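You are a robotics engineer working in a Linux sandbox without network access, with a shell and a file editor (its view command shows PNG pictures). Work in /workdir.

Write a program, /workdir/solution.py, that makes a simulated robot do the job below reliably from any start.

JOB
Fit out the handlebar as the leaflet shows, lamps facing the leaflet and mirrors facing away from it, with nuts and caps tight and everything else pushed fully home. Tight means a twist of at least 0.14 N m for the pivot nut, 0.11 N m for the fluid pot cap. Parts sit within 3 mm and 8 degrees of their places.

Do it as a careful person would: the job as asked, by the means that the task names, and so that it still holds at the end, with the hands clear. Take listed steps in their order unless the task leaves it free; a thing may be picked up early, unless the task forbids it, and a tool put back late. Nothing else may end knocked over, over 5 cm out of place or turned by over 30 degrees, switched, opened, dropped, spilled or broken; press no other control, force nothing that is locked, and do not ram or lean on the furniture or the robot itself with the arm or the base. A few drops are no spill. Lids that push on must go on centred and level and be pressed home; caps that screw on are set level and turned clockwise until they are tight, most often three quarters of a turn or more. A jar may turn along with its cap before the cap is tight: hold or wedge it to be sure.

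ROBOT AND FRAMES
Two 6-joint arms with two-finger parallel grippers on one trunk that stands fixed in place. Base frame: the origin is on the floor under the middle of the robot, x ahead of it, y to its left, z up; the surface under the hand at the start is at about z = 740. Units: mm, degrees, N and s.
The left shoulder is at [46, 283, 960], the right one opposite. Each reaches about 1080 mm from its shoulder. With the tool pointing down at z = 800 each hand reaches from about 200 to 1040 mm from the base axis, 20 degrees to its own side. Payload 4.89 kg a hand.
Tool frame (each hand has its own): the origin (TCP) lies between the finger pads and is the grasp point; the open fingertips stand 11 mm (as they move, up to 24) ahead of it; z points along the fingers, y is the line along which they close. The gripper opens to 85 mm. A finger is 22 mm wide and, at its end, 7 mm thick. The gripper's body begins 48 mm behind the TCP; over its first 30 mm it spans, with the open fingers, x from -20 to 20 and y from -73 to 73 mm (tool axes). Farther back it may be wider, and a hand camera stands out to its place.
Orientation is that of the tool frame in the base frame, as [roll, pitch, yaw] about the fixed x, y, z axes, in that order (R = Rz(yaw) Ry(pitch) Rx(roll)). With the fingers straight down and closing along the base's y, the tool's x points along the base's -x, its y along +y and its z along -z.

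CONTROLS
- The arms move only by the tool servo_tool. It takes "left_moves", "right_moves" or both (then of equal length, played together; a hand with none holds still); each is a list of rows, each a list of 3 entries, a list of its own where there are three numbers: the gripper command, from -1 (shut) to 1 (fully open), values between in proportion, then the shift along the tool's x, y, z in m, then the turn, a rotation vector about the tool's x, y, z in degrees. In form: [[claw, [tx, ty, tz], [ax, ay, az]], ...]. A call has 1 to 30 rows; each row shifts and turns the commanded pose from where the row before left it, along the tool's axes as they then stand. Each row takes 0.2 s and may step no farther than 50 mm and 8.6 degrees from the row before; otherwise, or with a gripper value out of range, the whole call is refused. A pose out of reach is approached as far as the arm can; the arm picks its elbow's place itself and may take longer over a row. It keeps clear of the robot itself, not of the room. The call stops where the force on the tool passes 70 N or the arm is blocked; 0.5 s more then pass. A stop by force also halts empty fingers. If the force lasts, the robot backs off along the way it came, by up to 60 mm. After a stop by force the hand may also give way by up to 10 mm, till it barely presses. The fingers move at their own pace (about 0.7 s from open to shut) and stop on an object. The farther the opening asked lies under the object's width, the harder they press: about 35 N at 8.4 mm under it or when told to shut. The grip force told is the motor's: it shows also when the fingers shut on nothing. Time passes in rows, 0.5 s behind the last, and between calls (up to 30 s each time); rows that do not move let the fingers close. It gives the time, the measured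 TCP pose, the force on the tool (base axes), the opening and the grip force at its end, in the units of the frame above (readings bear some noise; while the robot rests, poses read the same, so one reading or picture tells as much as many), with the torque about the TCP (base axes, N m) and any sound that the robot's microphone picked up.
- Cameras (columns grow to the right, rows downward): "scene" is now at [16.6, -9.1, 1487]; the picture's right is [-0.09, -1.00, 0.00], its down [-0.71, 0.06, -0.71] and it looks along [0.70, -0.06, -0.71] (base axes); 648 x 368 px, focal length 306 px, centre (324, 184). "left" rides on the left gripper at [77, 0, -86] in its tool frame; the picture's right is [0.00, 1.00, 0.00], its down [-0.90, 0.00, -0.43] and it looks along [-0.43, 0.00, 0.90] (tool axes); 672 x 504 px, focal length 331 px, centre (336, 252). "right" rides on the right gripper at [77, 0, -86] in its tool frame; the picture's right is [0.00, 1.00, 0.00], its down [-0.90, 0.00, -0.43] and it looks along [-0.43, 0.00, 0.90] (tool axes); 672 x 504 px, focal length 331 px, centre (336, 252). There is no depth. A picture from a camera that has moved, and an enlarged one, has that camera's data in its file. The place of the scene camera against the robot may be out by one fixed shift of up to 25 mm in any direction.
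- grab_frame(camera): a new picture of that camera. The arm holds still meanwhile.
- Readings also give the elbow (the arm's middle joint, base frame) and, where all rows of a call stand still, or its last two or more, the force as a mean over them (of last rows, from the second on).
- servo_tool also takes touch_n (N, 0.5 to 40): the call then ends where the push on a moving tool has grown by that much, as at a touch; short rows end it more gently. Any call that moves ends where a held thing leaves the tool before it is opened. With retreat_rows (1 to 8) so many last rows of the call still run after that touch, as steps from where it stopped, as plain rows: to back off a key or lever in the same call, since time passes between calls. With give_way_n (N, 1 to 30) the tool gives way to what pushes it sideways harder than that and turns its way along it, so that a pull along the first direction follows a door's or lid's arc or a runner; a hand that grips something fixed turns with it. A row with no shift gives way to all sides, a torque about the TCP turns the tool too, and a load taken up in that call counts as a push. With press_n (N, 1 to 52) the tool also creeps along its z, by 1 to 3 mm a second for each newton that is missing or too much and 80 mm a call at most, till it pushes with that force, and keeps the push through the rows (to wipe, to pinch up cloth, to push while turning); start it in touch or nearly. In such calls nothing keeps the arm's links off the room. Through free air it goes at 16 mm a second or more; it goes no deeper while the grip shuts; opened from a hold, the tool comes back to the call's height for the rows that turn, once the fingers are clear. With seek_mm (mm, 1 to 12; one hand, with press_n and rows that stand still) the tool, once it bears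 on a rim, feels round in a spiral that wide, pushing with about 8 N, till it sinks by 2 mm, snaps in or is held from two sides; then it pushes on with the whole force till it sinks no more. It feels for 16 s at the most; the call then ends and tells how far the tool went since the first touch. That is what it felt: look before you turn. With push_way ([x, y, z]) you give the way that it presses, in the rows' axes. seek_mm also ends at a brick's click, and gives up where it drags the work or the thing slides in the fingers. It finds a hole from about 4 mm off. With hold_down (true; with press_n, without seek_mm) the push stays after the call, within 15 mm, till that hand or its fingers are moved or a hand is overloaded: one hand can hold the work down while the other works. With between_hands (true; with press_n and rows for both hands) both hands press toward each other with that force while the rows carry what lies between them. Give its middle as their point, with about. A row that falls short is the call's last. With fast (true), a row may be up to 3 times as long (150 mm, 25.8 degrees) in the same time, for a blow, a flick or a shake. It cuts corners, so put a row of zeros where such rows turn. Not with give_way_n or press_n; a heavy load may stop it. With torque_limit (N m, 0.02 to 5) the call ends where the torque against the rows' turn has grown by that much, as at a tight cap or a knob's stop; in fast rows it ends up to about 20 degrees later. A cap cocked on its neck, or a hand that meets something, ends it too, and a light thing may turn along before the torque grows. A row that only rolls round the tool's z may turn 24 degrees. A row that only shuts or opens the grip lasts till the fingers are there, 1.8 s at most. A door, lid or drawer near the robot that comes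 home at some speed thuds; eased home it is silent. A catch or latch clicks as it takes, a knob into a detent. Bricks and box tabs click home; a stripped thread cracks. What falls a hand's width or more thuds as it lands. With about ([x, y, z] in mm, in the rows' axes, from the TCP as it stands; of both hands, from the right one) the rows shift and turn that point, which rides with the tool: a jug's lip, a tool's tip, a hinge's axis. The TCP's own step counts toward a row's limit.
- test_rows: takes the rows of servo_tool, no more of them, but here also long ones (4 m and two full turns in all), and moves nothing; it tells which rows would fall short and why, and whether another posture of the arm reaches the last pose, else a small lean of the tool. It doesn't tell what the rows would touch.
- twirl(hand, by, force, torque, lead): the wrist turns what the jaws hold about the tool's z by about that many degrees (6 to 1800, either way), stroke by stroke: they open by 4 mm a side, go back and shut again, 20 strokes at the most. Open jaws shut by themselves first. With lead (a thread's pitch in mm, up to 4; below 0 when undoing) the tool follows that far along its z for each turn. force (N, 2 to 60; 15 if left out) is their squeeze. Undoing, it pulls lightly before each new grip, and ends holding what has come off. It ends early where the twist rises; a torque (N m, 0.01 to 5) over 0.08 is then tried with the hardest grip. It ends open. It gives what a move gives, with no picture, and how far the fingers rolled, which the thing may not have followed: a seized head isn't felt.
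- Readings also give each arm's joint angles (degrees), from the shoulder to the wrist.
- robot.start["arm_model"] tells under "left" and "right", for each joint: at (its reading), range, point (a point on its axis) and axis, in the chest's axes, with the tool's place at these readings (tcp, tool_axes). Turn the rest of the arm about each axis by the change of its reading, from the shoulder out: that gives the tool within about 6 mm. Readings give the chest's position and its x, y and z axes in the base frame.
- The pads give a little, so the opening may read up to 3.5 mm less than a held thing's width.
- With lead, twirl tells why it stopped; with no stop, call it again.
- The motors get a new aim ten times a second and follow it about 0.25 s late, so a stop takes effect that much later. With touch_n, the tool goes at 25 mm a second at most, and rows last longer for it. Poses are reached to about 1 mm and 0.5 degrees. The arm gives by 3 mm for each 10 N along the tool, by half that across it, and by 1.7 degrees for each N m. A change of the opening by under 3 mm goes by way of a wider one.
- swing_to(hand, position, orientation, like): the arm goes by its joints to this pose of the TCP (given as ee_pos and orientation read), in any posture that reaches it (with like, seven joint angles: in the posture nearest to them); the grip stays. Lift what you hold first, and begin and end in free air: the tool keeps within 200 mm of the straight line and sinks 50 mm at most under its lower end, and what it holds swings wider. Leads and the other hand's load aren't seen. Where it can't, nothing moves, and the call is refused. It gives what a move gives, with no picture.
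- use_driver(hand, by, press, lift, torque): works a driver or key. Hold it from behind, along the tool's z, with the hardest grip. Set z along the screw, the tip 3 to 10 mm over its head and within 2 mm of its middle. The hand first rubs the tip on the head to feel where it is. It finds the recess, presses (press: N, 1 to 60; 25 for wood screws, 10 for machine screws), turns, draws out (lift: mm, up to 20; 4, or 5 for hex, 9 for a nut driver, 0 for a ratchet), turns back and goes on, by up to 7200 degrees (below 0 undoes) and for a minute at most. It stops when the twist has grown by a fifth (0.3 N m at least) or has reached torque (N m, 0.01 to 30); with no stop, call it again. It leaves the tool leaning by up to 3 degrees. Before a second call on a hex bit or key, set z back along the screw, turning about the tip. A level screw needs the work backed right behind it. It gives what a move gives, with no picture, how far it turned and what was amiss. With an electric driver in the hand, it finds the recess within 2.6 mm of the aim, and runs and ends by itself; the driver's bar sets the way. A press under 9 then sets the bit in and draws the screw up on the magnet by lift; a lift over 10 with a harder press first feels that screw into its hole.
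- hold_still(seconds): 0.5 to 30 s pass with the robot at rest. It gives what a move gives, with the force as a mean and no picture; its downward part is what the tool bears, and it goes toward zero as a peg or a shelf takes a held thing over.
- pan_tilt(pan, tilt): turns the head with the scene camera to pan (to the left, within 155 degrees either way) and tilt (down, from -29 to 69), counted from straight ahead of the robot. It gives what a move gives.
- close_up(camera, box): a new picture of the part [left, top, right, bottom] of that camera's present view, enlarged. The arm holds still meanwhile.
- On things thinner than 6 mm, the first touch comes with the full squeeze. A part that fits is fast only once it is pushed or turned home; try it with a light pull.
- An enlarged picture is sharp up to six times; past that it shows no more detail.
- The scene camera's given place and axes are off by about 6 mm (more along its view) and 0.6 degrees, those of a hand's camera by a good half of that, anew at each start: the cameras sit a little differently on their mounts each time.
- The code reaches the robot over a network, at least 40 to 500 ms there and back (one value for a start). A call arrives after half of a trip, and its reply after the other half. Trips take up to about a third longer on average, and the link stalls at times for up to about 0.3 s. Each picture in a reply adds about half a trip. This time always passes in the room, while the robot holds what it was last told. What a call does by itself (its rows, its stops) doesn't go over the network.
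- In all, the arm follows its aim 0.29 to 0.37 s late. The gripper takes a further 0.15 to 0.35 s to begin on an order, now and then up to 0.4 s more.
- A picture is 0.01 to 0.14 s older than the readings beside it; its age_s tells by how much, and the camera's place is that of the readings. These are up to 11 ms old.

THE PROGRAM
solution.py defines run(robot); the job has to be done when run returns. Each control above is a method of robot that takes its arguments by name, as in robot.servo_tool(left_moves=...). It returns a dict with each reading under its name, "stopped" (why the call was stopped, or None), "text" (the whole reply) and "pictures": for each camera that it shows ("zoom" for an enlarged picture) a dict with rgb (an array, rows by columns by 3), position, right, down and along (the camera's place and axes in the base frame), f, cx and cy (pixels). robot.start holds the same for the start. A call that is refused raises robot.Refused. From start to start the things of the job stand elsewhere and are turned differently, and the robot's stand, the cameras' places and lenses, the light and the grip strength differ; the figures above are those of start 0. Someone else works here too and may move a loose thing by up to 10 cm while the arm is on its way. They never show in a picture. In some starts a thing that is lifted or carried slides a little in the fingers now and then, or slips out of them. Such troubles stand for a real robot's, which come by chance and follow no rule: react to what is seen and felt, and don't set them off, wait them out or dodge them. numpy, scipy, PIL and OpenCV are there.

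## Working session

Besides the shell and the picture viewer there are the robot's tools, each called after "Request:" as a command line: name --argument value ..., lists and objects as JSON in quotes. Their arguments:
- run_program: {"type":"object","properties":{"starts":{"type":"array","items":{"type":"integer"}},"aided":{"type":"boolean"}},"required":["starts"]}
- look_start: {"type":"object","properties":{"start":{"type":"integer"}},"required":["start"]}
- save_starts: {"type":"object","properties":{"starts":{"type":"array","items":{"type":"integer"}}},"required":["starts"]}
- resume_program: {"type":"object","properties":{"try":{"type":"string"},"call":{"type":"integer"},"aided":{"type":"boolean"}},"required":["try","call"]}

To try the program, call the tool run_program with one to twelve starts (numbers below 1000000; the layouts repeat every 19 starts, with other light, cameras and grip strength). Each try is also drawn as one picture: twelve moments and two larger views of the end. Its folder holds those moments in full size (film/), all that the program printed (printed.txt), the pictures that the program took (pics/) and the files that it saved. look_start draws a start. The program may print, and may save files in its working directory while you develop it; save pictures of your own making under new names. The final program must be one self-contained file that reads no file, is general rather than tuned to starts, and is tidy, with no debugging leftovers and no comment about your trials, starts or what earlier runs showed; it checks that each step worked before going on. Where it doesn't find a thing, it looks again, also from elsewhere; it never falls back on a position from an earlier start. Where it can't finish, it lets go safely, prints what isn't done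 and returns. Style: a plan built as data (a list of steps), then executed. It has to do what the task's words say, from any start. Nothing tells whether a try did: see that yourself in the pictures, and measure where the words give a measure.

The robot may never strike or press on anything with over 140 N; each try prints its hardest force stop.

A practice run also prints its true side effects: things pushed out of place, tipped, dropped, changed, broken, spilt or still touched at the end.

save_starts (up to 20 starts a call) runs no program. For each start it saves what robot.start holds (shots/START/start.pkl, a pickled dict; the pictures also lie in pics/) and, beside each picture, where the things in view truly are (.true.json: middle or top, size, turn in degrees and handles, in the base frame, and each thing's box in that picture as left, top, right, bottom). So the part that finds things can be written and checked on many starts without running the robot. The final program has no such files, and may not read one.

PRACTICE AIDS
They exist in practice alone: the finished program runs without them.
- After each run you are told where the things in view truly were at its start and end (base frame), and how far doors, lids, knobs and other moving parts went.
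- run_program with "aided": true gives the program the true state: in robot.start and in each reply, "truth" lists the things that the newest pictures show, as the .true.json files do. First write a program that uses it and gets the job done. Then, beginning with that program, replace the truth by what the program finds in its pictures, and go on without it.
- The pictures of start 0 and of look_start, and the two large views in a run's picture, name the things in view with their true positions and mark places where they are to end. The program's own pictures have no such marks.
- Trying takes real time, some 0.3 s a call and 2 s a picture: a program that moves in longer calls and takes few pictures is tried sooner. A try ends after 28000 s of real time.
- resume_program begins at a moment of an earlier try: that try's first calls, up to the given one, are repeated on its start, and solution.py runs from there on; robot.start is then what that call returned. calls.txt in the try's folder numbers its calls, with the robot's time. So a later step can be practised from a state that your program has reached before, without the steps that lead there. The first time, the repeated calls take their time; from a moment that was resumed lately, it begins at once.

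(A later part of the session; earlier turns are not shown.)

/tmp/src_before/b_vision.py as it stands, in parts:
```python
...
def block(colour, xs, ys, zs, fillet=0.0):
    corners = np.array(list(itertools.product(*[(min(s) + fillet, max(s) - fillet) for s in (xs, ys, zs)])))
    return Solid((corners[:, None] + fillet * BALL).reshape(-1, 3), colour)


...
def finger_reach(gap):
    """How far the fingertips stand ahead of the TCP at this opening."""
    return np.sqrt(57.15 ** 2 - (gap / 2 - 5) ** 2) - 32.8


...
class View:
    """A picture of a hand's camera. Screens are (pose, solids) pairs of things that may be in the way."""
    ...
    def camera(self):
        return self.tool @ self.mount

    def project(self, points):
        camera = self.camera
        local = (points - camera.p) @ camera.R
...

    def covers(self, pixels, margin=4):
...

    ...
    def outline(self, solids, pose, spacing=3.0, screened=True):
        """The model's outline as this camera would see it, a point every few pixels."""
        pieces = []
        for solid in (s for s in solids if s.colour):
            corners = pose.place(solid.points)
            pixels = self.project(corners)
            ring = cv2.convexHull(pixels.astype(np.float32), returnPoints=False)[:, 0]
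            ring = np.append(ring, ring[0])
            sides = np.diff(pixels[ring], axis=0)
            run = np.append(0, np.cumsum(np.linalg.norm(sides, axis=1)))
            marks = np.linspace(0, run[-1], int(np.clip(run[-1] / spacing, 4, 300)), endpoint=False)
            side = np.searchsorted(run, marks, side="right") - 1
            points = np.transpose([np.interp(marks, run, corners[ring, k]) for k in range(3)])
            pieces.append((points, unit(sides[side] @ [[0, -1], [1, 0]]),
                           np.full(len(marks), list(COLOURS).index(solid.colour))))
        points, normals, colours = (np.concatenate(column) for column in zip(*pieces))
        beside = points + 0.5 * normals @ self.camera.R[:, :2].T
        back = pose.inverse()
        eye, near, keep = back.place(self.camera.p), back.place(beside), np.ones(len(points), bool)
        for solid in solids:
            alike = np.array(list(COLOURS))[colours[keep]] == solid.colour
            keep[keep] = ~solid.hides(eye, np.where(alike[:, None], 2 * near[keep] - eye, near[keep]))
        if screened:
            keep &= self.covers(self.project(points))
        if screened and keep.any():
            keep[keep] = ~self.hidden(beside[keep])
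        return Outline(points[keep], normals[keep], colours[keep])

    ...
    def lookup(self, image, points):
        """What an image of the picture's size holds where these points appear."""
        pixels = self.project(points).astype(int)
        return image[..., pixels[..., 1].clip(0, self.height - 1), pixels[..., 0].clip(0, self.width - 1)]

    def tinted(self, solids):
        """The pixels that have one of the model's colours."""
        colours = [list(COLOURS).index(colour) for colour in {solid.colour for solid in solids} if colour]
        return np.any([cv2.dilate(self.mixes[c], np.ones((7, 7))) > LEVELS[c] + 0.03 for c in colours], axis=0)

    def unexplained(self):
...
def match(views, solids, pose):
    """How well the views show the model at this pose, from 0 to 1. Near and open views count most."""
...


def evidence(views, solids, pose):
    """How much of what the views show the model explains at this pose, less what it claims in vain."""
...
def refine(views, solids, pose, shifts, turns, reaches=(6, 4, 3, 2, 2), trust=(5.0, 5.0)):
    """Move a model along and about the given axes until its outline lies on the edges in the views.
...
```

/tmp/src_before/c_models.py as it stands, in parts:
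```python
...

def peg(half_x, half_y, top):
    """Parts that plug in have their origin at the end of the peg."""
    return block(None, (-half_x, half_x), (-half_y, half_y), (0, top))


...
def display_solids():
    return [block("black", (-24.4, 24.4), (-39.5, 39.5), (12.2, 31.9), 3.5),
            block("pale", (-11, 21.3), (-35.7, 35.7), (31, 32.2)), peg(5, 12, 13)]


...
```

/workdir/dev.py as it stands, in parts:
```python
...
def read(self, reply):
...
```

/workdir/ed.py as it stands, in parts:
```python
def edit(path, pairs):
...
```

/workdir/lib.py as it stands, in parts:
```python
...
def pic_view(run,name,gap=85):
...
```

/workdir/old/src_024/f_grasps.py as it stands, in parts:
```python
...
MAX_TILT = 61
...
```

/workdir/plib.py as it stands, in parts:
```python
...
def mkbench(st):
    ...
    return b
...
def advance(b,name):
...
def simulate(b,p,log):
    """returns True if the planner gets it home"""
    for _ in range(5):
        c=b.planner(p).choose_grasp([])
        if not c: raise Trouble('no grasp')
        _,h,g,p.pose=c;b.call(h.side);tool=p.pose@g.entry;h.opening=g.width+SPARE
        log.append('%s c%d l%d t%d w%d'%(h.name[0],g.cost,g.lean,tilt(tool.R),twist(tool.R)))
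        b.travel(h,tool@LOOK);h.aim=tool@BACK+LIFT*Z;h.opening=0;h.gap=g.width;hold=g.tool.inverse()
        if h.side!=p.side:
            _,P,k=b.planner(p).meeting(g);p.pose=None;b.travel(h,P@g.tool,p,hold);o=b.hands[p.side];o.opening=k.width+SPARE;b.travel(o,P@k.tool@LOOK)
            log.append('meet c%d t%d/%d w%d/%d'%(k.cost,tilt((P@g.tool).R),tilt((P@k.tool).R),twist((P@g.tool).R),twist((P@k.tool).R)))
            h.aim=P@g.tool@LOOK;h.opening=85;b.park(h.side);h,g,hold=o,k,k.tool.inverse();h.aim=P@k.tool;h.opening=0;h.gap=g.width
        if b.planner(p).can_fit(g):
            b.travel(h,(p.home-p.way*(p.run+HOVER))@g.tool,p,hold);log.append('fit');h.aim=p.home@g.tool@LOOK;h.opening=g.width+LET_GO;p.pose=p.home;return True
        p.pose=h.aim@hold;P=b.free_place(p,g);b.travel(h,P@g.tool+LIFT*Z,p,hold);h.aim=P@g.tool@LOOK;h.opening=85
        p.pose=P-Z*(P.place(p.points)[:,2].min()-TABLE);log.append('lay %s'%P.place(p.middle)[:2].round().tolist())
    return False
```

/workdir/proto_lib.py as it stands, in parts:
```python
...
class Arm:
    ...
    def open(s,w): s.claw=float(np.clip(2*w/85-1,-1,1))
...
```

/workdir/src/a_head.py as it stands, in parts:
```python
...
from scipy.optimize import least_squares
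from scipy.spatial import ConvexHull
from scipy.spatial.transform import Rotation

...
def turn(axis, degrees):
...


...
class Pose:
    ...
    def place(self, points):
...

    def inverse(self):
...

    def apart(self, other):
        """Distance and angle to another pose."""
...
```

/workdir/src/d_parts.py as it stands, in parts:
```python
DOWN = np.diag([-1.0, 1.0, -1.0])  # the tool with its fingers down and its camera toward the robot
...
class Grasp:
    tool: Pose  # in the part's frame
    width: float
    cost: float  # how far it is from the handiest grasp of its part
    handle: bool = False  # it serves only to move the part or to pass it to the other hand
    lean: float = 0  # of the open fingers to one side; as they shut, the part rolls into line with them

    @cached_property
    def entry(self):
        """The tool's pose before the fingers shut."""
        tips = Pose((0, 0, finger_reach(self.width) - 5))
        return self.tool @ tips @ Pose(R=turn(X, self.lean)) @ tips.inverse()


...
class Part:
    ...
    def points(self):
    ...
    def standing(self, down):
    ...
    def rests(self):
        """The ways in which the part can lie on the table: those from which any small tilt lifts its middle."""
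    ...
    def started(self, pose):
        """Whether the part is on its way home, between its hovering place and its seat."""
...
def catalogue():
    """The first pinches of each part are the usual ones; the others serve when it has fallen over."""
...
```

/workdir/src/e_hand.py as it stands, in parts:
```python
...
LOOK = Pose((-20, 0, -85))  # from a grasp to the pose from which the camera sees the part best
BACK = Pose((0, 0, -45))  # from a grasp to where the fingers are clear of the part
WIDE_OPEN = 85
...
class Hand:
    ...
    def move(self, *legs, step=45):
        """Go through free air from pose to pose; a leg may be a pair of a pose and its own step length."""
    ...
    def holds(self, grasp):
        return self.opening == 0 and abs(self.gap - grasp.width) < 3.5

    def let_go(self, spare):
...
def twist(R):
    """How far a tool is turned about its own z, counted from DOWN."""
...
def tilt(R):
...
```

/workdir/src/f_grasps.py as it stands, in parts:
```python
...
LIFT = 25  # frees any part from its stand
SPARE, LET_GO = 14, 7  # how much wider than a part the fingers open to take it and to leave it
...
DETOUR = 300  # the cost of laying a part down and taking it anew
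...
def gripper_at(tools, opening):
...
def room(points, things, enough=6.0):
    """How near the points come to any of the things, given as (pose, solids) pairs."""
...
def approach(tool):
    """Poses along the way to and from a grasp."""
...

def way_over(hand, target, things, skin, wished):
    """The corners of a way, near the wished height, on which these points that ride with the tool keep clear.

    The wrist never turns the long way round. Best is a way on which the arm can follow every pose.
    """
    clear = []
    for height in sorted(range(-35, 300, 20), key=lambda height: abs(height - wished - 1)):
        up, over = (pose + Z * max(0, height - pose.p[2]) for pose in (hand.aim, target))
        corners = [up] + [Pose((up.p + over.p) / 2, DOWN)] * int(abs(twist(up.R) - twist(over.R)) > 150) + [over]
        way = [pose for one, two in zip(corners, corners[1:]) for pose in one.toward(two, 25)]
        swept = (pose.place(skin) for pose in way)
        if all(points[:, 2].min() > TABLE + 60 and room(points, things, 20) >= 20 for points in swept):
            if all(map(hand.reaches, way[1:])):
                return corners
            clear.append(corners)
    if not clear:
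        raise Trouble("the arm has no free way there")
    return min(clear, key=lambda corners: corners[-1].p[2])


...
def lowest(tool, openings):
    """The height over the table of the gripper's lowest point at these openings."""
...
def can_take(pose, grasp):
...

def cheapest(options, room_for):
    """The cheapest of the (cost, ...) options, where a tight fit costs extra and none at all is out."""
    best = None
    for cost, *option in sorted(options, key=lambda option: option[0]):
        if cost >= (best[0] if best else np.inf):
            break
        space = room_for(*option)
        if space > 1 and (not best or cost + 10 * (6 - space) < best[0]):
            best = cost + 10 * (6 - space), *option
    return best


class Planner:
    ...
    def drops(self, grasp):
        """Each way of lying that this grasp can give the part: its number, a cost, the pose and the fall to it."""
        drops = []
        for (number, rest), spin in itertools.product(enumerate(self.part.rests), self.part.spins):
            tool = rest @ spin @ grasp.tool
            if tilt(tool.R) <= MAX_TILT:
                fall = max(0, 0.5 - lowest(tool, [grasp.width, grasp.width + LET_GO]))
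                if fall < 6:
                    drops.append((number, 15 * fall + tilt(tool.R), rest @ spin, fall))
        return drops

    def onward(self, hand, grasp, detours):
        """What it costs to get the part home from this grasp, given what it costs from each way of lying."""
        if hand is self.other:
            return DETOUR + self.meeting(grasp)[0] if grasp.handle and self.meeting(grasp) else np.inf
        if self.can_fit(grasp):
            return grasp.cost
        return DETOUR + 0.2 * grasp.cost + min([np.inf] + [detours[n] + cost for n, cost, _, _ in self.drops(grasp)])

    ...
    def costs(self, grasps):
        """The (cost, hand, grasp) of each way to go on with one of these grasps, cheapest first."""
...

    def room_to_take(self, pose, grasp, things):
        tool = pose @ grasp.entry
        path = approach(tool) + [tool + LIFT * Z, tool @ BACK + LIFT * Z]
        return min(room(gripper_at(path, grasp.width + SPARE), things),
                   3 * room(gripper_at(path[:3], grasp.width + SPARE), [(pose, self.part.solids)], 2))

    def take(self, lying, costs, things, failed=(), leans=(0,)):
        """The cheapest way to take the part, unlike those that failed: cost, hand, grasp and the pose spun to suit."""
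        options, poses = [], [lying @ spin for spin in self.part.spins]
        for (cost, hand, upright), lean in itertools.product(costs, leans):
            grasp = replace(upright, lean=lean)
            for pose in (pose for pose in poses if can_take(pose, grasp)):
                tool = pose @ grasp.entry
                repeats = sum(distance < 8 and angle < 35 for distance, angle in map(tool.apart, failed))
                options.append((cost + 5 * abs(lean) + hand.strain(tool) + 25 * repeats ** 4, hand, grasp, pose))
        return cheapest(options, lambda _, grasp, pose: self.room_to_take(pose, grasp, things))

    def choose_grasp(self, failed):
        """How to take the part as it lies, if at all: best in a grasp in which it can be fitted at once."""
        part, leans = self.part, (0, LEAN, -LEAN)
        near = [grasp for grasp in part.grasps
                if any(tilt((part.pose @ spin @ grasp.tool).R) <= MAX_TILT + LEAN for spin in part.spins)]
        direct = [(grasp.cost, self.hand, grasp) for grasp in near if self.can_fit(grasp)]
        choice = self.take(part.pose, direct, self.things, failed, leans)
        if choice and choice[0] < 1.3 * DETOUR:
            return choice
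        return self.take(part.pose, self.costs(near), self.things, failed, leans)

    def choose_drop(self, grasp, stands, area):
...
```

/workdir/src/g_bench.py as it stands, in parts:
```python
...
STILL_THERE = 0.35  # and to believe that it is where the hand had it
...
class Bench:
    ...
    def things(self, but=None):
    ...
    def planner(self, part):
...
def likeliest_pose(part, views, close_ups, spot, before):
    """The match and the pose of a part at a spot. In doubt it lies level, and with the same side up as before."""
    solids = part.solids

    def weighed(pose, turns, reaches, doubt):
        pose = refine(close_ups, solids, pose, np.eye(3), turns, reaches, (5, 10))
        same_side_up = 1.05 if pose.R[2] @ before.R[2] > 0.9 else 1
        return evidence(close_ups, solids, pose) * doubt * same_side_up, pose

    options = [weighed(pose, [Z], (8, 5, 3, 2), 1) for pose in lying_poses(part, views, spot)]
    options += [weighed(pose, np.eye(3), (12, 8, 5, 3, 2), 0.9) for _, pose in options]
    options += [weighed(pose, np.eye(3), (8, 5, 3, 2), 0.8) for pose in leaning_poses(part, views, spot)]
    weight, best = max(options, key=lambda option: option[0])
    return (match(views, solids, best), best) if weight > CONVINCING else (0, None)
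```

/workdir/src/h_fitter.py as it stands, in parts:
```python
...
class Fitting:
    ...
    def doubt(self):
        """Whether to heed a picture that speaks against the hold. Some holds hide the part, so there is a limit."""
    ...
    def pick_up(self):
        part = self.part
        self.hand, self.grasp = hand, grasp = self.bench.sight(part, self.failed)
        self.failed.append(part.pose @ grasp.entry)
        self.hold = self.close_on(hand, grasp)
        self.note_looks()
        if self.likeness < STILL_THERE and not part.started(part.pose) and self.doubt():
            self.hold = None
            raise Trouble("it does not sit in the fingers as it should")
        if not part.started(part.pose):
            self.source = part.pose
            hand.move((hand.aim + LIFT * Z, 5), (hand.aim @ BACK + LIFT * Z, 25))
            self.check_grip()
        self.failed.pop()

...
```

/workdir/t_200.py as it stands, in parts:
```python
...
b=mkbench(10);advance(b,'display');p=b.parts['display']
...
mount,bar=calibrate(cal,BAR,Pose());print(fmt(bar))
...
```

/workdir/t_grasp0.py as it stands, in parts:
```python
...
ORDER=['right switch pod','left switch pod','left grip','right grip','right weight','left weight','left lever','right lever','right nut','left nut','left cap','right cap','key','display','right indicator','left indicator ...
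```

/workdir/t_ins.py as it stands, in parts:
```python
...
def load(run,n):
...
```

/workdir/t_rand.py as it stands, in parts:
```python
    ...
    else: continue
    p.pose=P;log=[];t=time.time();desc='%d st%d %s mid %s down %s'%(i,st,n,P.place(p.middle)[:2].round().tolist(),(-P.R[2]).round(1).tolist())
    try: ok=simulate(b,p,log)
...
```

View /workdir/pics/v.png

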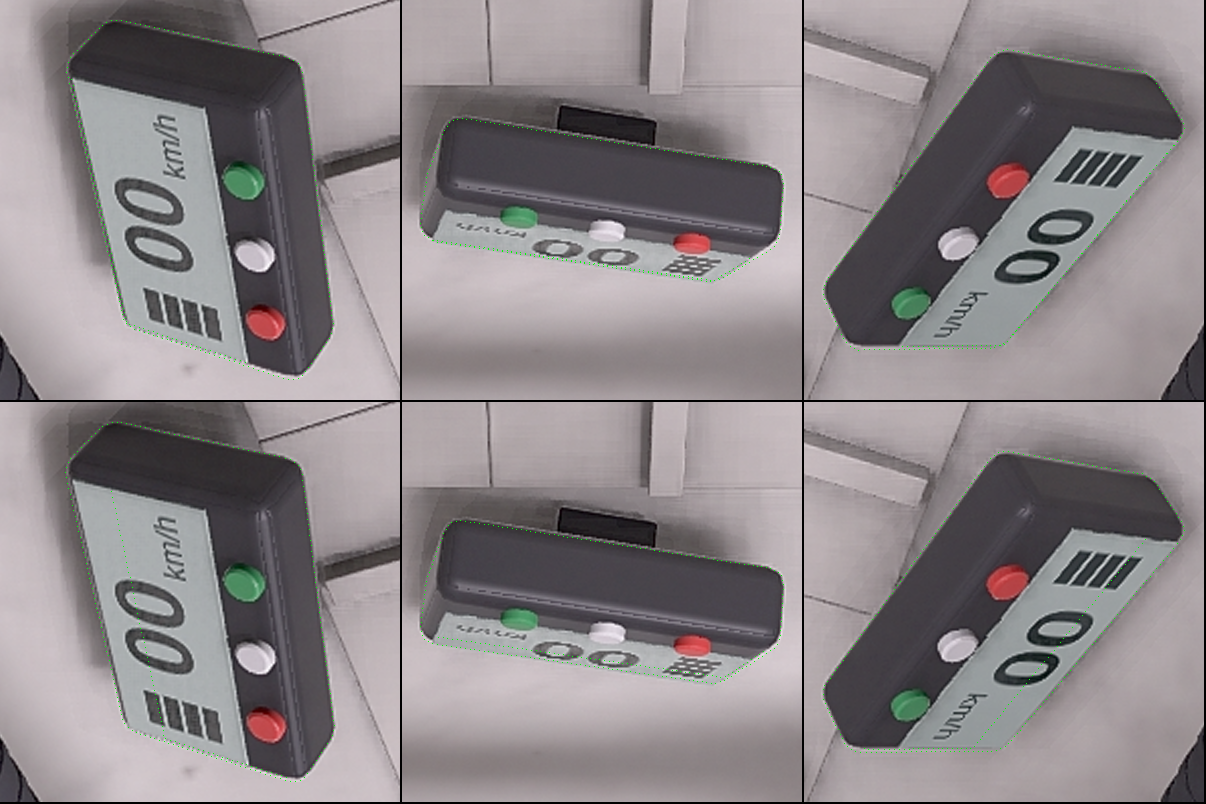

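```bash
cd /workdir; cat > t_200c.py <<'E'
exec(open('t_200.py').read().split("V=[pic")[0])
import sys
for grp in [(359,362,365),(370,373,377),(385,388,391),(394,397,400),(406,409,412),(422,425,428),(434,437,440),(445,448,451),(459,462,465)][int(sys.argv[1])::2]:
    V=[pic_view('030_start200','%d_right'%n) for n in grp];C=[pic_view('030_start200','%d_zoom'%(n+1)) for n in grp]
    spot=np.mean([v.camera.place((0,0,370)) for v in V],0)
    for v in V+C: v.mount=mount;v.tool=bar.inverse()@v.tool;v.screens=b.things(but=p)
    m,P=likeliest_pose(p,V,C,spot,p.home)
    if P:
        p.pose=P;ch=b.planner(p).choose_grasp([])
    print(grp,spot.round(),'%.2f'%m,P and (P.place(p.middle).round(),(-P.R[2]).round(2),evidence(C,p.solids,P).round(),ch and ch[0]),flush=True)
E
(timeout 560 python3 t_200c.py 0 > /tmp/a0 &  timeout 560 python3 t_200c.py 1 > /tmp/a1; wait); cat /tmp/a0 /tmp/a1
```

```text
[0.6, -0.5, -0.1] [0.0, 0.0, 0.1]
(359, 362, 365) [ -36. -251.  -90.] 0.48 (array([ -39., -245.,  -79.]), array([ 0.52,  0.  , -0.86]), np.float64(40.0), np.float64(133.2607652214985))
(385, 388, 391) [-46.  -4. -76.] 0.69 (array([-15., -35., -94.]), array([-0.01, -0.1 ,  1.  ]), np.float64(48.0), None)
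(406, 409, 412) [-152. -387.  -80.] 0.00 None
(434, 437, 440) [ -34. -249.  -90.] 0.51 (array([ -40., -244.,  -80.]), array([ 0.54, -0.01, -0.84]), np.float64(42.0), np.float64(132.15145029894714))
(459, 462, 465) [-34.  22. -79.] 0.67 (array([-15.,  35., -92.]), array([ 0., -0.,  1.]), np.float64(40.0), None)
[0.6, -0.5, -0.1] [0.0, 0.0, 0.1]
(370, 373, 377) [-156. -294.  -90.] 0.00 None
(394, 397, 400) [-34.  21. -80.] 0.67 (array([-15.,  35., -92.]), array([ 0., -0.,  1.]), np.float64(41.0), None)
(422, 425, 428) [-85.  -2. -80.] 0.00 None
(445, 448, 451) [-156. -379.  -90.] 0.00 None
```

```bash
cd /workdir; cat > t_under.py <<'E'
from plib import *
import sys,random
seed,N=int(sys.argv[1]),int(sys.argv[2]);lo,hi=int(sys.argv[3]),int(sys.argv[4]);names=sys.argv[5:] or None
rng=random.Random(seed);res=[]
for i in range(N):
    st=rng.randrange(19);b=mkbench(st)
    n=rng.choice([x for x in ORDER if (not names or any(k in x for k in names))]);advance(b,n);p=b.parts[n]
    if not p.pose: continue
    for _ in range(100):
        s=rng.uniform(.5,1);y=s*(p.home.p-p.way*p.run)[1]+(1-s)*p.pose.p[1]+rng.gauss(0,30);d=np.array([rng.uniform(lo,hi),y,0])
        k=rng.randrange(len(p.rests));P=Pose(d,turn(Z,rng.uniform(0,360)))@p.rests[k]
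        if room(P.place(p.skin),b.things(but=p),4)>2: break
    else: continue
    p.pose=P;log=[];t=time.time();desc='%d %s mid %s down %s'%(i,n,P.place(p.middle)[:2].round().tolist(),(-P.R[2]).round(1).tolist())
    try: ok=simulate(b,p,log)
    except Trouble as e: ok=False;log.append(str(e))
    res.append(ok)
    if not ok: print('BAD',desc.replace('-0.0','0').replace('.0',''),log,'%.0fs'%(time.time()-t),flush=True);pickle.dump((st,n,P.p,P.R),open('/tmp/bad_u_%d_%d.pkl'%(seed,i),'wb'))
print(sum(res),'of',len(res))
E
(timeout 400 python3 t_under.py 1 30 -50 30 > /tmp/a0 &  timeout 400 python3 t_under.py 2 30 30 110 > /tmp/a1; wait); cat /tmp/a0 /tmp/a1
```

```text
BAD 0 right mirror mid [-10, -145] down [1, 0, 0] ['no grasp'] 4s
BAD 1 left lever mid [8, 159] down [0, 0, -1] ['no grasp'] 7s
BAD 2 left cap mid [24, 81] down [0, 0, -1] ['no grasp'] 17s
BAD 5 left indicator mid [6, 230] down [0.1, 1, 0] ['no grasp'] 2s
BAD 7 right cap mid [-19, -105] down [0.7, 0.7, 0] ['no grasp'] 9s
BAD 9 right lever mid [-43, -144] down [-1, -0.1, 0] ['no grasp'] 8s
BAD 13 left cap mid [22, 84] down [0.7, 0.7, 0] ['no grasp'] 5s
BAD 15 right indicator mid [-32, -141] down [0.1, 1, 0] ['no grasp'] 2s
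BAD 17 left switch pod mid [-46, 309] down [0, 1, 0] ['no grasp'] 2s
BAD 19 left switch pod mid [-13, 303] down [0, -1, 0] ['no grasp'] 2s
BAD 26 right lever mid [21, -113] down [0, 0, 1] ['no grasp'] 6s
BAD 27 display mid [-14, -134] down [-1, 0, 0] ['no grasp'] 3s
BAD 29 right indicator mid [-4, -241] down [0, 0, 1] ['no grasp'] 2s
17 of 30
BAD 2 right cap mid [33, -85] down [0, 0, 1] ['no grasp'] 5s
BAD 3 key mid [101, 8] down [1, 0, 0] ['no grasp'] 0s
BAD 4 right lever mid [71, -129] down [0, 0, -1] ['no grasp'] 7s
BAD 5 display mid [72, -100] down [0, 0, -1] ['no grasp'] 5s
BAD 6 headlamp mid [66, 95] down [1, 0, 0] ['no grasp'] 1s
BAD 7 right indicator mid [48, -206] down [0, 0, 1] ['no grasp'] 2s
BAD 8 right nut mid [94, -153] down [0, 0, -1] ['no grasp'] 25s
BAD 9 right mirror mid [90, -238] down [-1, 0, 0] ['no grasp'] 3s
BAD 10 right nut mid [90, -138] down [0, 0, 1] ['no grasp'] 11s
BAD 11 left lever mid [32, 133] down [-1, 0.1, 0] ['no grasp'] 8s
BAD 13 left nut mid [91, 151] down [0, 0, -1] ['no grasp'] 24s
BAD 14 key mid [91, -33] down [1, 0, 0] ['no grasp'] 0s
BAD 15 display mid [83, -71] down [0, 0, -1] ['no grasp'] 4s
BAD 18 right indicator mid [77, -164] down [-1, 0, 0] ['no grasp'] 1s
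BAD 19 right cap mid [67, -79] down [0, 0, -1] ['no grasp'] 13s
BAD 20 right nut mid [81, -23] down [0, 0, 1] ['no grasp'] 9s
BAD 21 left indicator mid [88, 140] down [0.1, -1, 0] ['no grasp'] 1s
BAD 23 left nut mid [43, 162] down [0, 0, -1] ['no grasp'] 25s
BAD 28 key mid [89, 11] down [1, 0, 0] ['no grasp'] 0s
BAD 29 right nut mid [87, -118] down [-0.7, 0.7, 0] ['no grasp'] 2s
10 of 30
```

```bash
cd /workdir; cat ed.py; python3 - <<'E'
from ed import edit
edit('src/a_head.py',[("from scipy.spatial import ConvexHull\n","from scipy.spatial import ConvexHull, KDTree\n")])
edit('src/b_vision.py',[("""        if screened:
            keep &= self.covers(self.project(points))
""","""        pixels = self.project(points)
        if np.ptp(colours):  # where the edges of two colours run together, neither can be made out
            shown = np.flatnonzero(keep)
            pairs = shown[KDTree(np.c_[pixels, 8 * normals][shown]).query_pairs(2.4, output_type="ndarray")]
            keep[pairs[np.ptp(colours[pairs], axis=1) > 0]] = False
        if screened:
            keep &= self.covers(pixels)
""")])
edit('src/c_models.py',[("""block("pale", (-11, 21.3), (-35.7, 35.7), (31, 32.2)), peg(5, 12, 13)]""","""block("pale", (-11, 21.3), (-35.7, 35.7), (31, 32.2)), peg(5, 12, 13, "black")]"""),
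("def peg(half_x, half_y, top):","def peg(half_x, half_y, top, colour=None):"),("    return block(None, (-half_x, half_x)","    return block(colour, (-half_x, half_x)")])
edit('src/g_bench.py',[("""    weight, best = max(options, key=lambda option: option[0])
""","""    options = [(weight, pose) for weight, pose in options if room(pose.place([part.middle]), views[0].screens) > 3]
    weight, best = max(options, key=lambda option: option[0], default=(0, None))
""")])
E
(timeout 500 python3 t_200b.py > /tmp/a0 &  timeout 560 python3 t_200c.py 0 > /tmp/a1; wait); cat /tmp/a0 /tmp/a1; cat t_v2.py
```

```text
def edit(path, pairs):
    s=open(path).read()
    for p in pairs:
        if len(p)==2:
            assert s.count(p[0])==1,(path,p[0],s.count(p[0])); s=s.replace(p[0],p[1])
        else:
            i=s.index(p[0]); j=s.index(p[1],i) if p[1] else len(s); s=s[:i]+p[2]+s[j:]
    open(path,'w').write(s)
[0.6, -0.5, -0.1] [0.0, 0.0, 0.1]
[1. 0. 0.] [ 0.49 -0.   -0.87] [ -39.3 -244.8  -78.5] m 0.95 [[1.0, 0.95], [1.0, 0.92], [1.0, 0.97]] e 111 low 0.2
[0. 1. 0.] [-0.5   0.   -0.87] [ -39.7 -244.7  -78.4] m 0.62 [[1.0, 0.52], [1.0, 0.84], [1.0, 0.48]] e 26 low 0.1
[0. 0. 1.] [-0.49  0.01  0.87] [ -39.4 -244.8  -78.4] m 0.49 [[1.0, 0.64], [1.0, 0.38], [1.0, 0.46]] e -11 low 1.6
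found [ 0.5  -0.01  0.86] [ -39.1 -244.9  -78.4] m 0.57 [[1.0, 0.63], [1.0, 0.48], [1.0, 0.59]] e 31 low 1.7
lying [ 0.58 -0.   -0.81] [ -40.  -244.6  -80.4] m 0.88 [[1.0, 0.87], [1.0, 0.85], [1.0, 0.94]] e 94 low -0.9
lying [-0.58 -0.   -0.81] [ -40.3 -244.6  -80.1] m 0.64 [[1.0, 0.49], [1.0, 0.84], [1.0, 0.57]] e 10 low -0.8
lying [-0. -0. -1.] [ -39.  -245.1  -68.6] m 0.54 [[1.0, 0.45], [1.0, 0.65], [1.0, 0.52]] e -119 low 9.6
lying [-0. -0. -1.] [ -39.1 -244.6  -77.3] m 0.52 [[1.0, 0.55], [1.0, 0.69], [1.0, 0.31]] e -123 low 0.9
lying [-0. -0. -1.] [ -40.9 -251.3  -67.5] m 0.46 [[1.0, 0.52], [1.0, 0.42], [1.0, 0.44]] e -146 low 10.8
lying [ 0. -0.  1.] [ -67.9 -238.2  -72.2] m 0.44 [[1.0, 0.35], [1.0, 0.6], [1.0, 0.33]] e -93 low 17.4
lying [ 0. -0.  1.] [ -35.7 -248.2  -89.6] m 0.37 [[1.0, 0.44], [1.0, 0.43], [1.0, 0.24]] e -164 low -0.0
lying [ 0.58 -0.   -0.81] [ -65.3 -239.   -79.1] m 0.36 [[1.0, 0.37], [1.0, 0.21], [1.0, 0.51]] e -204 low 0.4
lying [-1. -0. -0.] [ -41.4 -252.1  -76.6] m 0.36 [[1.0, 0.63], [1.0, 0.3], [1.0, 0.15]] e -116 low -1.2
lying [ 1. -0. -0.] [ -65.8 -244.6  -76.3] m 0.35 [[1.0, 0.31], [1.0, 0.55], [1.0, 0.19]] e -94 low -0.5
lying [ 0.58 -0.   -0.81] [ -17.1 -226.6  -80.1] m 0.34 [[0.92, 0.18], [1.0, 0.34], [0.69, 0.52]] e -121 low -0.6
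lying [ 0. -0.  1.] [ -37.  -248.4  -90.2] m 0.33 [[1.0, 0.42], [1.0, 0.3], [1.0, 0.26]] e -131 low -0.7
lean [ 0.49  0.01 -0.87] [ -39.3 -244.8  -78.5] m 0.95 [[1.0, 0.97], [1.0, 0.92], [1.0, 0.97]] e 113 low 0.1
lean [ 0.49 -0.01 -0.87] [ -39.2 -244.7  -78.5] m 0.92 [[1.0, 0.94], [1.0, 0.93], [1.0, 0.9]] e 111 low -0.0
lean [ 0.47  0.01 -0.88] [ -39.  -245.   -78.5] m 0.92 [[1.0, 0.94], [1.0, 0.92], [1.0, 0.89]] e 118 low -0.2
lean [ 0.42 -0.03 -0.9 ] [ -38.9 -244.8  -78.7] m 0.90 [[1.0, 0.93], [1.0, 0.82], [1.0, 0.95]] e 60 low -0.8
lean [ 0.51 -0.02 -0.86] [ -39.9 -244.5  -78.3] m 0.89 [[1.0, 0.94], [1.0, 0.85], [1.0, 0.89]] e 94 low 0.4
(np.float64(134.7590082658169), 79, 100.0)
(np.float64(465.9314448658941), 79, 175.0)
[0.6, -0.5, -0.1] [0.0, 0.0, 0.1]
(359, 362, 365) [ -36. -251.  -90.] 0.94 (array([ -39., -245.,  -78.]), array([ 0.49, -0.  , -0.87]), np.float64(111.0), np.float64(134.74360556438504))
(385, 388, 391) [-46.  -4. -76.] 0.00 None
(406, 409, 412) [-152. -387.  -80.] 0.00 None
(434, 437, 440) [ -34. -249.  -90.] 0.91 (array([ -39., -245.,  -79.]), array([ 0.49, -0.  , -0.87]), np.float64(112.0), np.float64(134.71332412830503))
(459, 462, 465) [-34.  22. -79.] 0.62 (array([-32.,  19., -88.]), array([-0.15, -0.01,  0.99]), np.float64(28.0), None)
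from lib import *
import sys
ims=[]
for a in sys.argv[1:]:
    run,n=a.split(':')
    e=pickle.load(open('runs/%s/log_%03d.pkl'%(run,int(n)),'rb'));im=gam(cv2.imdecode(e['jpg'],1),0.8)
    im=cv2.resize(im,(560,420));cv2.putText(im,'%s %s %s'%(a,e['tag'],e['part']),(3,14),0,.5,(255,0,255));ims.append(im)
tile(ims,'pics/v.png',3 if len(ims)>4 else 2)
```

```bash
cd /workdir; cat > t_reg.py <<'E'
import glob,pickle,sys,collections,time,types
import numpy as np,cv2
def loadns(d):
    m=types.ModuleType(d);sys.modules[d]=m;exec(''.join(open(f).read() for f in sorted(glob.glob(d+'/*.py'))),m.__dict__);m.CAT=m.catalogue();return m
NS=[loadns('old/src_030'),loadns('src')];R=collections.defaultdict(list);T=[0,0]
for run in sys.argv[1:]:
  for f in sorted(glob.glob('runs/%s/log_*.pkl'%run)):
    e=pickle.load(open(f,'rb'))
    if e['tag'] not in('sight','note_looks','measure_hold','check_home'): continue
    rgb=cv2.imdecode(e['jpg'],1)[:,:,::-1].copy();out=[]
    for k,m in enumerate(NS):
        P=lambda p:m.Pose(*p);v=m.View({**e['pic'],'rgb':rgb},P(e['tool']),P(e['mount']),e['gap']);p=m.CAT[e['part']]
        v.screens=[(m.Pose(),m.BAR)]+[(P(q),m.CAT[n].solids) for n,q in e['poses'].items() if q and n!=e['part']]
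        pose=P(e['tool'])@P(e['hold']) if e['hold'] else P(e['poses'][e['part']]);t=time.process_time()
        pose=m.refine([v],p.solids,pose,[m.X,m.Y],[m.Z]) if e['tag']=='sight' else m.refine([v],p.solids,pose,np.eye(3),np.eye(3),(4,3,2),(2,2))
        out.append((m.match([v],p.solids,pose),pose));T[k]+=time.process_time()-t
    R[e['part'].split()[-1],e['tag']].append((out[0][0],out[1][0],*out[0][1].apart(out[1][1])))
for k in sorted(R):
    a=np.array(R[k])
    if abs(a[:,0]-a[:,1]).max()>0.005: print(k,'old %.2f/%.2f new %.2f/%.2f  dmax %.1f mm %.1f deg'%(np.median(a[:,0]),a[:,0].min(),np.median(a[:,1]),a[:,1].min(),a[:,2].max(),a[:,3].max()))
print(T)
E
timeout 500 python3 t_reg.py 029_start108 029_start114 029_start118 029_start119 029_start120 029_start122 029_start123 > /tmp/a0 &
python3 - <<'E'
from ed import edit
edit('src/d_parts.py',[])
edit('src/c_models.py',[])
E
wait; cat /tmp/a0; grep -n "class Grasp" -A16 src/*.py | head -5
```

```text
('display', 'measure_hold') old 0.73/0.69 new 0.79/0.78  dmax 0.6 mm 1.1 deg
('display', 'note_looks') old 0.79/0.73 new 0.85/0.76  dmax 0.2 mm 0.4 deg
('pod', 'measure_hold') old 0.86/0.79 new 0.87/0.79  dmax 0.4 mm 0.2 deg
('pod', 'note_looks') old 0.89/0.78 new 0.89/0.78  dmax 0.7 mm 0.2 deg
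('pod', 'sight') old 0.84/0.00 new 0.84/0.00  dmax 0.1 mm 0.0 deg
[16.780831906999808, 16.85081605700001]
src/d_parts.py:15:class Grasp:
src/d_parts.py-16-    tool: Pose  # in the part's frame
src/d_parts.py-17-    width: float
src/d_parts.py-18-    cost: float  # how far it is from the handiest grasp of its part
src/d_parts.py-19-    handle: bool = False  # it serves only to move the part or to pass it to the other hand
```

```bash
cd /workdir; python3 - <<'E'
from ed import edit
edit('src/d_parts.py',[("""    lean: float = 0  # of the open fingers to one side; as they shut, the part rolls into line with them
""","""    lean: float = 0  # of the open fingers to one side; as they shut, the part rolls into line with them
    rough: bool = False  # it takes the part askew, only to get it out of a tight spot
""")])
edit('src/e_hand.py',[("""        return self.opening == 0 and abs(self.gap - grasp.width) < 3.5
""","""        return self.opening == 0 and (3 if grasp.rough else grasp.width - 3.5) < self.gap < grasp.width + 3.5
""")])
edit('src/f_grasps.py',[("""def way_over(hand,""",'''def way_out(points, tool, grasp):
    """The shifts that take up a part with these points. A rough pinch draws it from under the bar at a slant."""
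    axis = tool.R[:, 2]
    if not grasp.rough:
        return [LIFT * Z, LIFT * Z + BACK.p[2] * axis]
    slant = 3 * Z + (LIFT - 3) * axis / axis[2]
    return [3 * Z, slant, slant - X * max(0, (points + slant)[:, 0].max() + 45) * (axis[0] > 0.25)]


def way_over(hand,'''),
("""def cheapest(options,""",'''def rough_pinches(part):
    """Pinches from all sides on a part as it lies, whether or not the pads meet it squarely."""
    skin, middle = part.pose.place(np.vstack([solid.skin(3) for solid in part.solids])), part.pose.place(part.middle)
    cells = np.round((skin - middle) / 35) @ (100, 1, 0)
    spots = [skin[cells == cell].mean(axis=0) for cell in np.unique(cells) if (cells == cell).sum() > 80]
    for heading, slope, flip in itertools.product(range(0, 360, 15), (0, 20, 35, 48, 60), (0, 180)):
        R = turn(Z, heading) @ turn(Y, -slope) @ DOWN @ turn(Z, flip)
        for spot, bite in itertools.product(spots, (8, 1, -6)):
            tips = spot + bite * R[:, 2]
            tips[2] += max(0, 2 - lowest(Pose(tips - finger_reach(0) * R[:, 2], R), [0]))
            x, y, z = ((skin - tips) @ R).T
            between, beside, beyond = (y[(abs(x) < wide) & (z < far)] for wide, far in ((11, -2), (17, -2), (11, 4)))
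            if len(between) > 20 and np.ptp(between) < WIDE_OPEN - 8 and np.ptp(beyond) < np.ptp(between) + 7:
                width = np.ptp(between)
                tool = Pose(tips + R @ (0, between.min() + width / 2, -finger_reach(width)), R)
                cost = 4 * (np.ptp(beside) + np.ptp(beyond) - 2 * width - bite) + np.linalg.norm(spot - middle)
                yield Grasp(part.pose.inverse() @ tool, width, cost, handle=True, rough=True)


def cheapest(options,'''),
("""        drops = []
        for (number, rest), spin in itertools.product(enumerate(self.part.rests), self.part.spins):
            tool = rest @ spin @ grasp.tool
""","""        part, drops = self.part, []
        lies = [(number, rest @ spin) for number, rest in enumerate(part.rests) for spin in part.spins]
        if grasp.rough:
            up = part.pose.R[2]
            return [(max(lies, key=lambda lie: lie[1].R[2] @ up)[0], 0, part.standing(-up), 0)]
        for number, rest in lies:
            tool = rest @ grasp.tool
"""),
("drops.append((number, 15 * fall + tilt(tool.R), rest @ spin, fall))","drops.append((number, 15 * fall + tilt(tool.R), rest, fall))"),
("    def room_to_take(self,","    def take(self,",'''    def room_to_take(self, pose, grasp, things):
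        """The room for the hand on its way to the part, and for both on their way out and up."""
        part, tool, opening = self.part, pose @ grasp.entry, grasp.width + SPARE
        if room(gripper_at([tool], opening), things, 2) <= 1:
            return 0
        skin = pose.place(part.skin)
        shifts = way_out(skin, tool, grasp)
        shifts += [(shifts[-2] + shifts[-1]) / 2, shifts[-1] + 35 * Z, shifts[-1] + 70 * Z]
        path = approach(tool) + [tool @ LOOK + 50 * Z] + [tool + shift for shift in shifts]
        load = 2 if part.started(pose) else room(np.vstack([skin + shift for shift in shifts[1:]]), things, 2)
        return min(room(gripper_at(path, opening), things), load + 4,
                   3 * room(gripper_at(path[:3], opening), [(pose, part.solids)], 2))

'''),
("for pose in (pose for pose in poses if can_take(pose, grasp)):","for pose in (pose for pose in ([lying] if grasp.rough else poses) if can_take(pose, grasp)):"),
("""        return self.take(part.pose, self.costs(near), self.things, failed, leans)
""","""        choice = self.take(part.pose, self.costs(near), self.things, failed, leans)
        if part.started(part.pose) or (choice and choice[0] < 5 * DETOUR):
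            return choice
        rough = [(grasp.cost, self.hand, grasp) for grasp in rough_pinches(part)]
        return self.take(part.pose, rough, self.things, failed) or choice
"""),
])
edit('src/h_fitter.py',[("if self.likeness < STILL_THERE and not part.started(part.pose) and self.doubt():","if self.likeness < STILL_THERE and not (grasp.rough or part.started(part.pose)) and self.doubt():"),
("""            hand.move((hand.aim + LIFT * Z, 5), (hand.aim @ BACK + LIFT * Z, 25))
""","""            first, *others = (hand.aim + shift for shift in way_out(part.pose.place(part.skin), hand.aim, grasp))
            hand.move((first, 5), *others, step=12 if grasp.rough else 25)
""")])
edit('plib.py',[("log.append('%s c%d l%d t%d w%d'%(h.name[0],g.cost,g.lean,tilt(tool.R),twist(tool.R)))","log.append('%s c%d l%d t%d w%d'%(h.name[0]+' ROUGH%d'%g.width*g.rough,g.cost,g.lean,tilt(tool.R),twist(tool.R)))"),
("h.aim=tool@BACK+LIFT*Z;","h.aim=tool+way_out(p.pose.place(p.skin),tool,g)[-1];"),("for _ in range(5):","for _ in range(6):")])
edit('t_under.py',[("    if not ok: print('BAD',","    if not ok or 'ROUGH' in str(log): print('ok ' if ok else 'BAD',")])
E
(timeout 560 python3 t_under.py 1 30 -50 30 > /tmp/a0 2>&1 &  timeout 560 python3 t_under.py 2 30 30 110 > /tmp/a1 2>&1; wait); cat /tmp/a0 /tmp/a1
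```

```text
ok  0 right mirror mid [-10, -145] down [1, 0, 0] ['r ROUGH73 c18 l0 t47 w134', 'lay [-159.0, -63.0]', 'r c15 l0 t35 w120', 'fit'] 13s
BAD 1 left lever mid [8, 159] down [0, 0, -1] ['l ROUGH20 c35 l0 t34 w30', 'there is no room to lay it down'] 23s
BAD 2 left cap mid [24, 81] down [0, 0, -1] ['no grasp'] 7s
ok  5 left indicator mid [6, 230] down [0.1, 1, 0] ['l ROUGH49 c28 l0 t48 w0', 'lay [-175.0, 157.0]', 'l c197 l0 t45 w67', 'lay [-195.0, 197.0]', 'l c212 l0 t29 w90', 'lay [-195.0, 97.0]', 'l c62 l0 t60 w117', 'fit'] 20s
ok  7 right cap mid [-19, -105] down [0.7, 0.7, 0] ['r ROUGH32 c-30 l0 t34 w-14', 'lay [-172.0, -103.0]', 'r c62 l0 t60 w75', 'lay [-172.0, -143.0]', 'r c0 l0 t0 w-90', 'fit'] 17s
ok  8 headlamp mid [-7, 145] down [-0.1, 0.3, 1] ['l ROUGH40 c11 l0 t59 w0', 'lay [-159.0, 157.0]', 'l c207 l0 t53 w-43', 'lay [-179.0, 177.0]', 'l c117 l0 t44 w-59', 'fit'] 17s
ok  9 right lever mid [-43, -144] down [-1, -0.1, 0] ['r ROUGH36 c-11 l0 t20 w30', 'lay [-155.0, -123.0]', 'l c30 l0 t4 w85', 'meet c30 t44/44 w0/0', 'fit'] 21s
ok  12 right indicator mid [-10, -117] down [-1, 0, 0] ['r ROUGH35 c-26 l0 t34 w14', 'lay [-117.0, -43.0]', 'r c270 l0 t60 w-119', 'lay [-157.0, 57.0]', 'r c207 l0 t45 w-89', 'lay [-177.0, 97.0]', 'r c70 l0 t59 w-119', 'fit'] 12s
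BAD 13 left cap mid [22, 84] down [0.7, 0.7, 0] ['no grasp'] 3s
ok  15 right indicator mid [-32, -141] down [0.1, 1, 0] ['r ROUGH49 c-27 l0 t34 w0', 'lay [-157.0, -83.0]', 'r c62 l0 t60 w92', 'fit'] 11s
BAD 17 left switch pod mid [-46, 309] down [0, 1, 0] ['l ROUGH42 c21 l0 t59 w120', 'there is no room to lay it down'] 17s
BAD 19 left switch pod mid [-13, 303] down [0, -1, 0] ['l ROUGH43 c34 l0 t59 w135', 'there is no room to lay it down'] 18s
ok  21 right mirror mid [4, -166] down [1, 0, 0] ['r ROUGH62 c25 l0 t34 w0', 'lay [-162.0, -123.0]', 'r c15 l0 t35 w120', 'fit'] 12s
ok  22 left mirror mid [-7, 261] down [1, 0, 0] ['l ROUGH60 c2 l0 t20 w0', 'lay [-161.0, 77.0]', 'l c15 l0 t34 w90', 'fit'] 10s
BAD 26 right lever mid [21, -113] down [0, 0, 1] ['r ROUGH15 c37 l0 t48 w0', 'there is no room to lay it down'] 20s
ok  27 display mid [-14, -134] down [-1, 0, 0] ['r ROUGH33 c-29 l0 t34 w0', 'lay [-182.0, -83.0]', 'r c85 l0 t44 w-89', 'lay [-182.0, -103.0]', 'r c40 l0 t35 w-89', 'fit'] 13s
ok  28 display mid [-30, -150] down [0, 0, 1] ['r ROUGH53 c-21 l0 t34 w-14', 'lay [-171.0, -163.0]', 'r c252 l0 t29 w-14', 'lay [-171.0, -163.0]', 'r c70 l0 t59 w-89', 'fit'] 12s
ok  29 right indicator mid [-4, -241] down [0, 0, 1] ['r ROUGH33 c-30 l0 t35 w0', 'lay [-159.0, -183.0]', 'r c212 l0 t29 w-118', 'lay [-199.0, -103.0]', 'r c62 l0 t60 w-117', 'fit'] 13s
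24 of 30
BAD 2 right cap mid [33, -85] down [0, 0, 1] ['no grasp'] 3s
BAD 3 key mid [101, 8] down [1, 0, 0] ['no grasp'] 1s
ok  4 right lever mid [71, -129] down [0, 0, -1] ['r ROUGH20 c32 l0 t20 w60', 'lay [-153.0, 137.0]', 'r c32 l0 t0 w-89', 'fit'] 28s
BAD 5 display mid [72, -100] down [0, 0, -1] ['no grasp'] 6s
BAD 6 headlamp mid [66, 95] down [1, 0, 0] ['no grasp'] 8s
BAD 7 right indicator mid [48, -206] down [0, 0, 1] ['no grasp'] 3s
BAD 8 right nut mid [94, -153] down [0, 0, -1] ['no grasp'] 8s
BAD 9 right mirror mid [90, -238] down [-1, 0, 0] ['r ROUGH19 c84 l0 t34 w-14', 'there is no room to lay it down'] 11s
BAD 10 right nut mid [90, -138] down [0, 0, 1] ['no grasp'] 4s
ok  11 left lever mid [32, 133] down [-1, 0.1, 0] ['l ROUGH15 c58 l0 t34 w30', 'lay [-193.0, 97.0]', 'r c30 l0 t4 w-85', 'meet c30 t44/44 w0/0', 'fit'] 22s
BAD 13 left nut mid [91, 151] down [0, 0, -1] ['no grasp'] 8s
BAD 14 key mid [91, -33] down [1, 0, 0] ['no grasp'] 1s
BAD 15 display mid [83, -71] down [0, 0, -1] ['no grasp'] 7s
BAD 18 right indicator mid [77, -164] down [-1, 0, 0] ['no grasp'] 2s
BAD 19 right cap mid [67, -79] down [0, 0, -1] ['no grasp'] 6s
BAD 20 right nut mid [81, -23] down [0, 0, 1] ['no grasp'] 5s
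BAD 21 left indicator mid [88, 140] down [0.1, -1, 0] ['no grasp'] 2s
BAD 23 left nut mid [43, 162] down [0, 0, -1] ['no grasp'] 11s
BAD 28 key mid [89, 11] down [1, 0, 0] ['no grasp'] 1s
BAD 29 right nut mid [87, -118] down [-0.7, 0.7, 0] ['no grasp'] 2s
12 of 30
```

```bash
cd /workdir; python3 - <<'E'
from ed import edit
edit('src/f_grasps.py',[("        part, drops = self.part, []\n","    def onward(self",'''        part, drops = self.part, {}
        lies = [(number, rest @ spin) for number, rest in enumerate(part.rests) for spin in part.spins]
        for number, rest in lies:
            tool = rest @ grasp.tool
            if tilt(tool.R) <= MAX_TILT:
                fall = max(0, 0.5 - lowest(tool, [grasp.width, grasp.width + LET_GO]))
                if fall < 6:
                    cost = 15 * fall + tilt(tool.R) + DETOUR * grasp.rough
                    drops[number, *tool.R[2].round(1)] = number, cost, rest, fall
        if grasp.rough:  # it is safest to lay it down as it lay
            up = part.pose.R[2]
            drops[None] = max(lies, key=lambda lie: lie[1].R[2] @ up)[0], 0, part.standing(-up), 0
        return list(drops.values())

''')])
edit('src/h_fitter.py',[("""            self.source = part.pose
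            first, *others = (hand.aim + shift for shift in way_out(part.pose.place(part.skin), hand.aim, grasp))
            hand.move((first, 5), *others, step=12 if grasp.rough else 25)
""","""            first, *others = way_out(part.pose.place(part.skin), hand.aim, grasp)
            self.source = part.pose + others[-1] * (1, 1, 0) if grasp.rough else part.pose
            hand.move((hand.aim + first, 5), *(hand.aim + shift for shift in others), step=12 if grasp.rough else 25)
""")])
E
cat > t_bad.py <<'E'
from plib import *
import sys,collections
for f in sys.argv[1:]:
    st,n,pp,R=pickle.load(open('/tmp/bad_%s.pkl'%f,'rb'));b=mkbench(st);advance(b,n);p=b.parts[n];p.pose=Pose(pp,R);log=[];t=time.time()
    try: ok=simulate(b,p,log)
    except Trouble as e: ok=False;log.append(str(e))
    print(f,ok,n,log,'%.0fs'%(time.time()-t),flush=True)
E
(timeout 560 python3 t_bad.py u_1_1 u_1_17 u_2_9 > /tmp/a0 2>&1 &  timeout 560 python3 t_bad.py u_1_19 u_1_26 > /tmp/a1 2>&1; wait); cat /tmp/a0 /tmp/a1
python3 - <<'E'
from plib import *
b=mkbench(3);advance(b,'left lever');im=np.full((1100,1200,3),255,np.uint8)
f=lambda P:np.int32(np.c_[600-P[:,1]*1.1,500-P[:,0]*1.1])
for P,S in b.stands+b.things():
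    for s in S: cv2.polylines(im,[cv2.convexHull(f(P.place(s.points)))],True,(0,0,255) if (P,S) in b.stands else (0,0,0))
pl=np.vstack(b.places);print(pl.min(0),pl.max(0));cv2.imwrite('pics/v.png',im[300:830])
E
```

```text
u_1_1 False left lever ['l ROUGH20 c35 l0 t34 w30', 'there is no room to lay it down'] 34s
u_1_17 True left switch pod ['l ROUGH42 c21 l0 t59 w120', 'lay [-180.0, 177.0]', 'l c197 l0 t48 w68', 'lay [-160.0, 157.0]', 'l c62 l0 t59 w120', 'fit'] 30s
u_2_9 False right mirror ['r ROUGH19 c84 l0 t34 w-14', 'there is no room to lay it down'] 15s
u_1_19 True left switch pod ['l ROUGH43 c34 l0 t59 w135', 'lay [24.0, 377.0]', 'l c197 l0 t48 w98', 'lay [-176.0, 177.0]', 'l c62 l0 t59 w120', 'fit'] 34s
u_1_26 False right lever ['r ROUGH15 c37 l0 t48 w0', 'there is no room to lay it down'] 28s
[-211.3010645 -443.3      ] [117.3 443.3]
```

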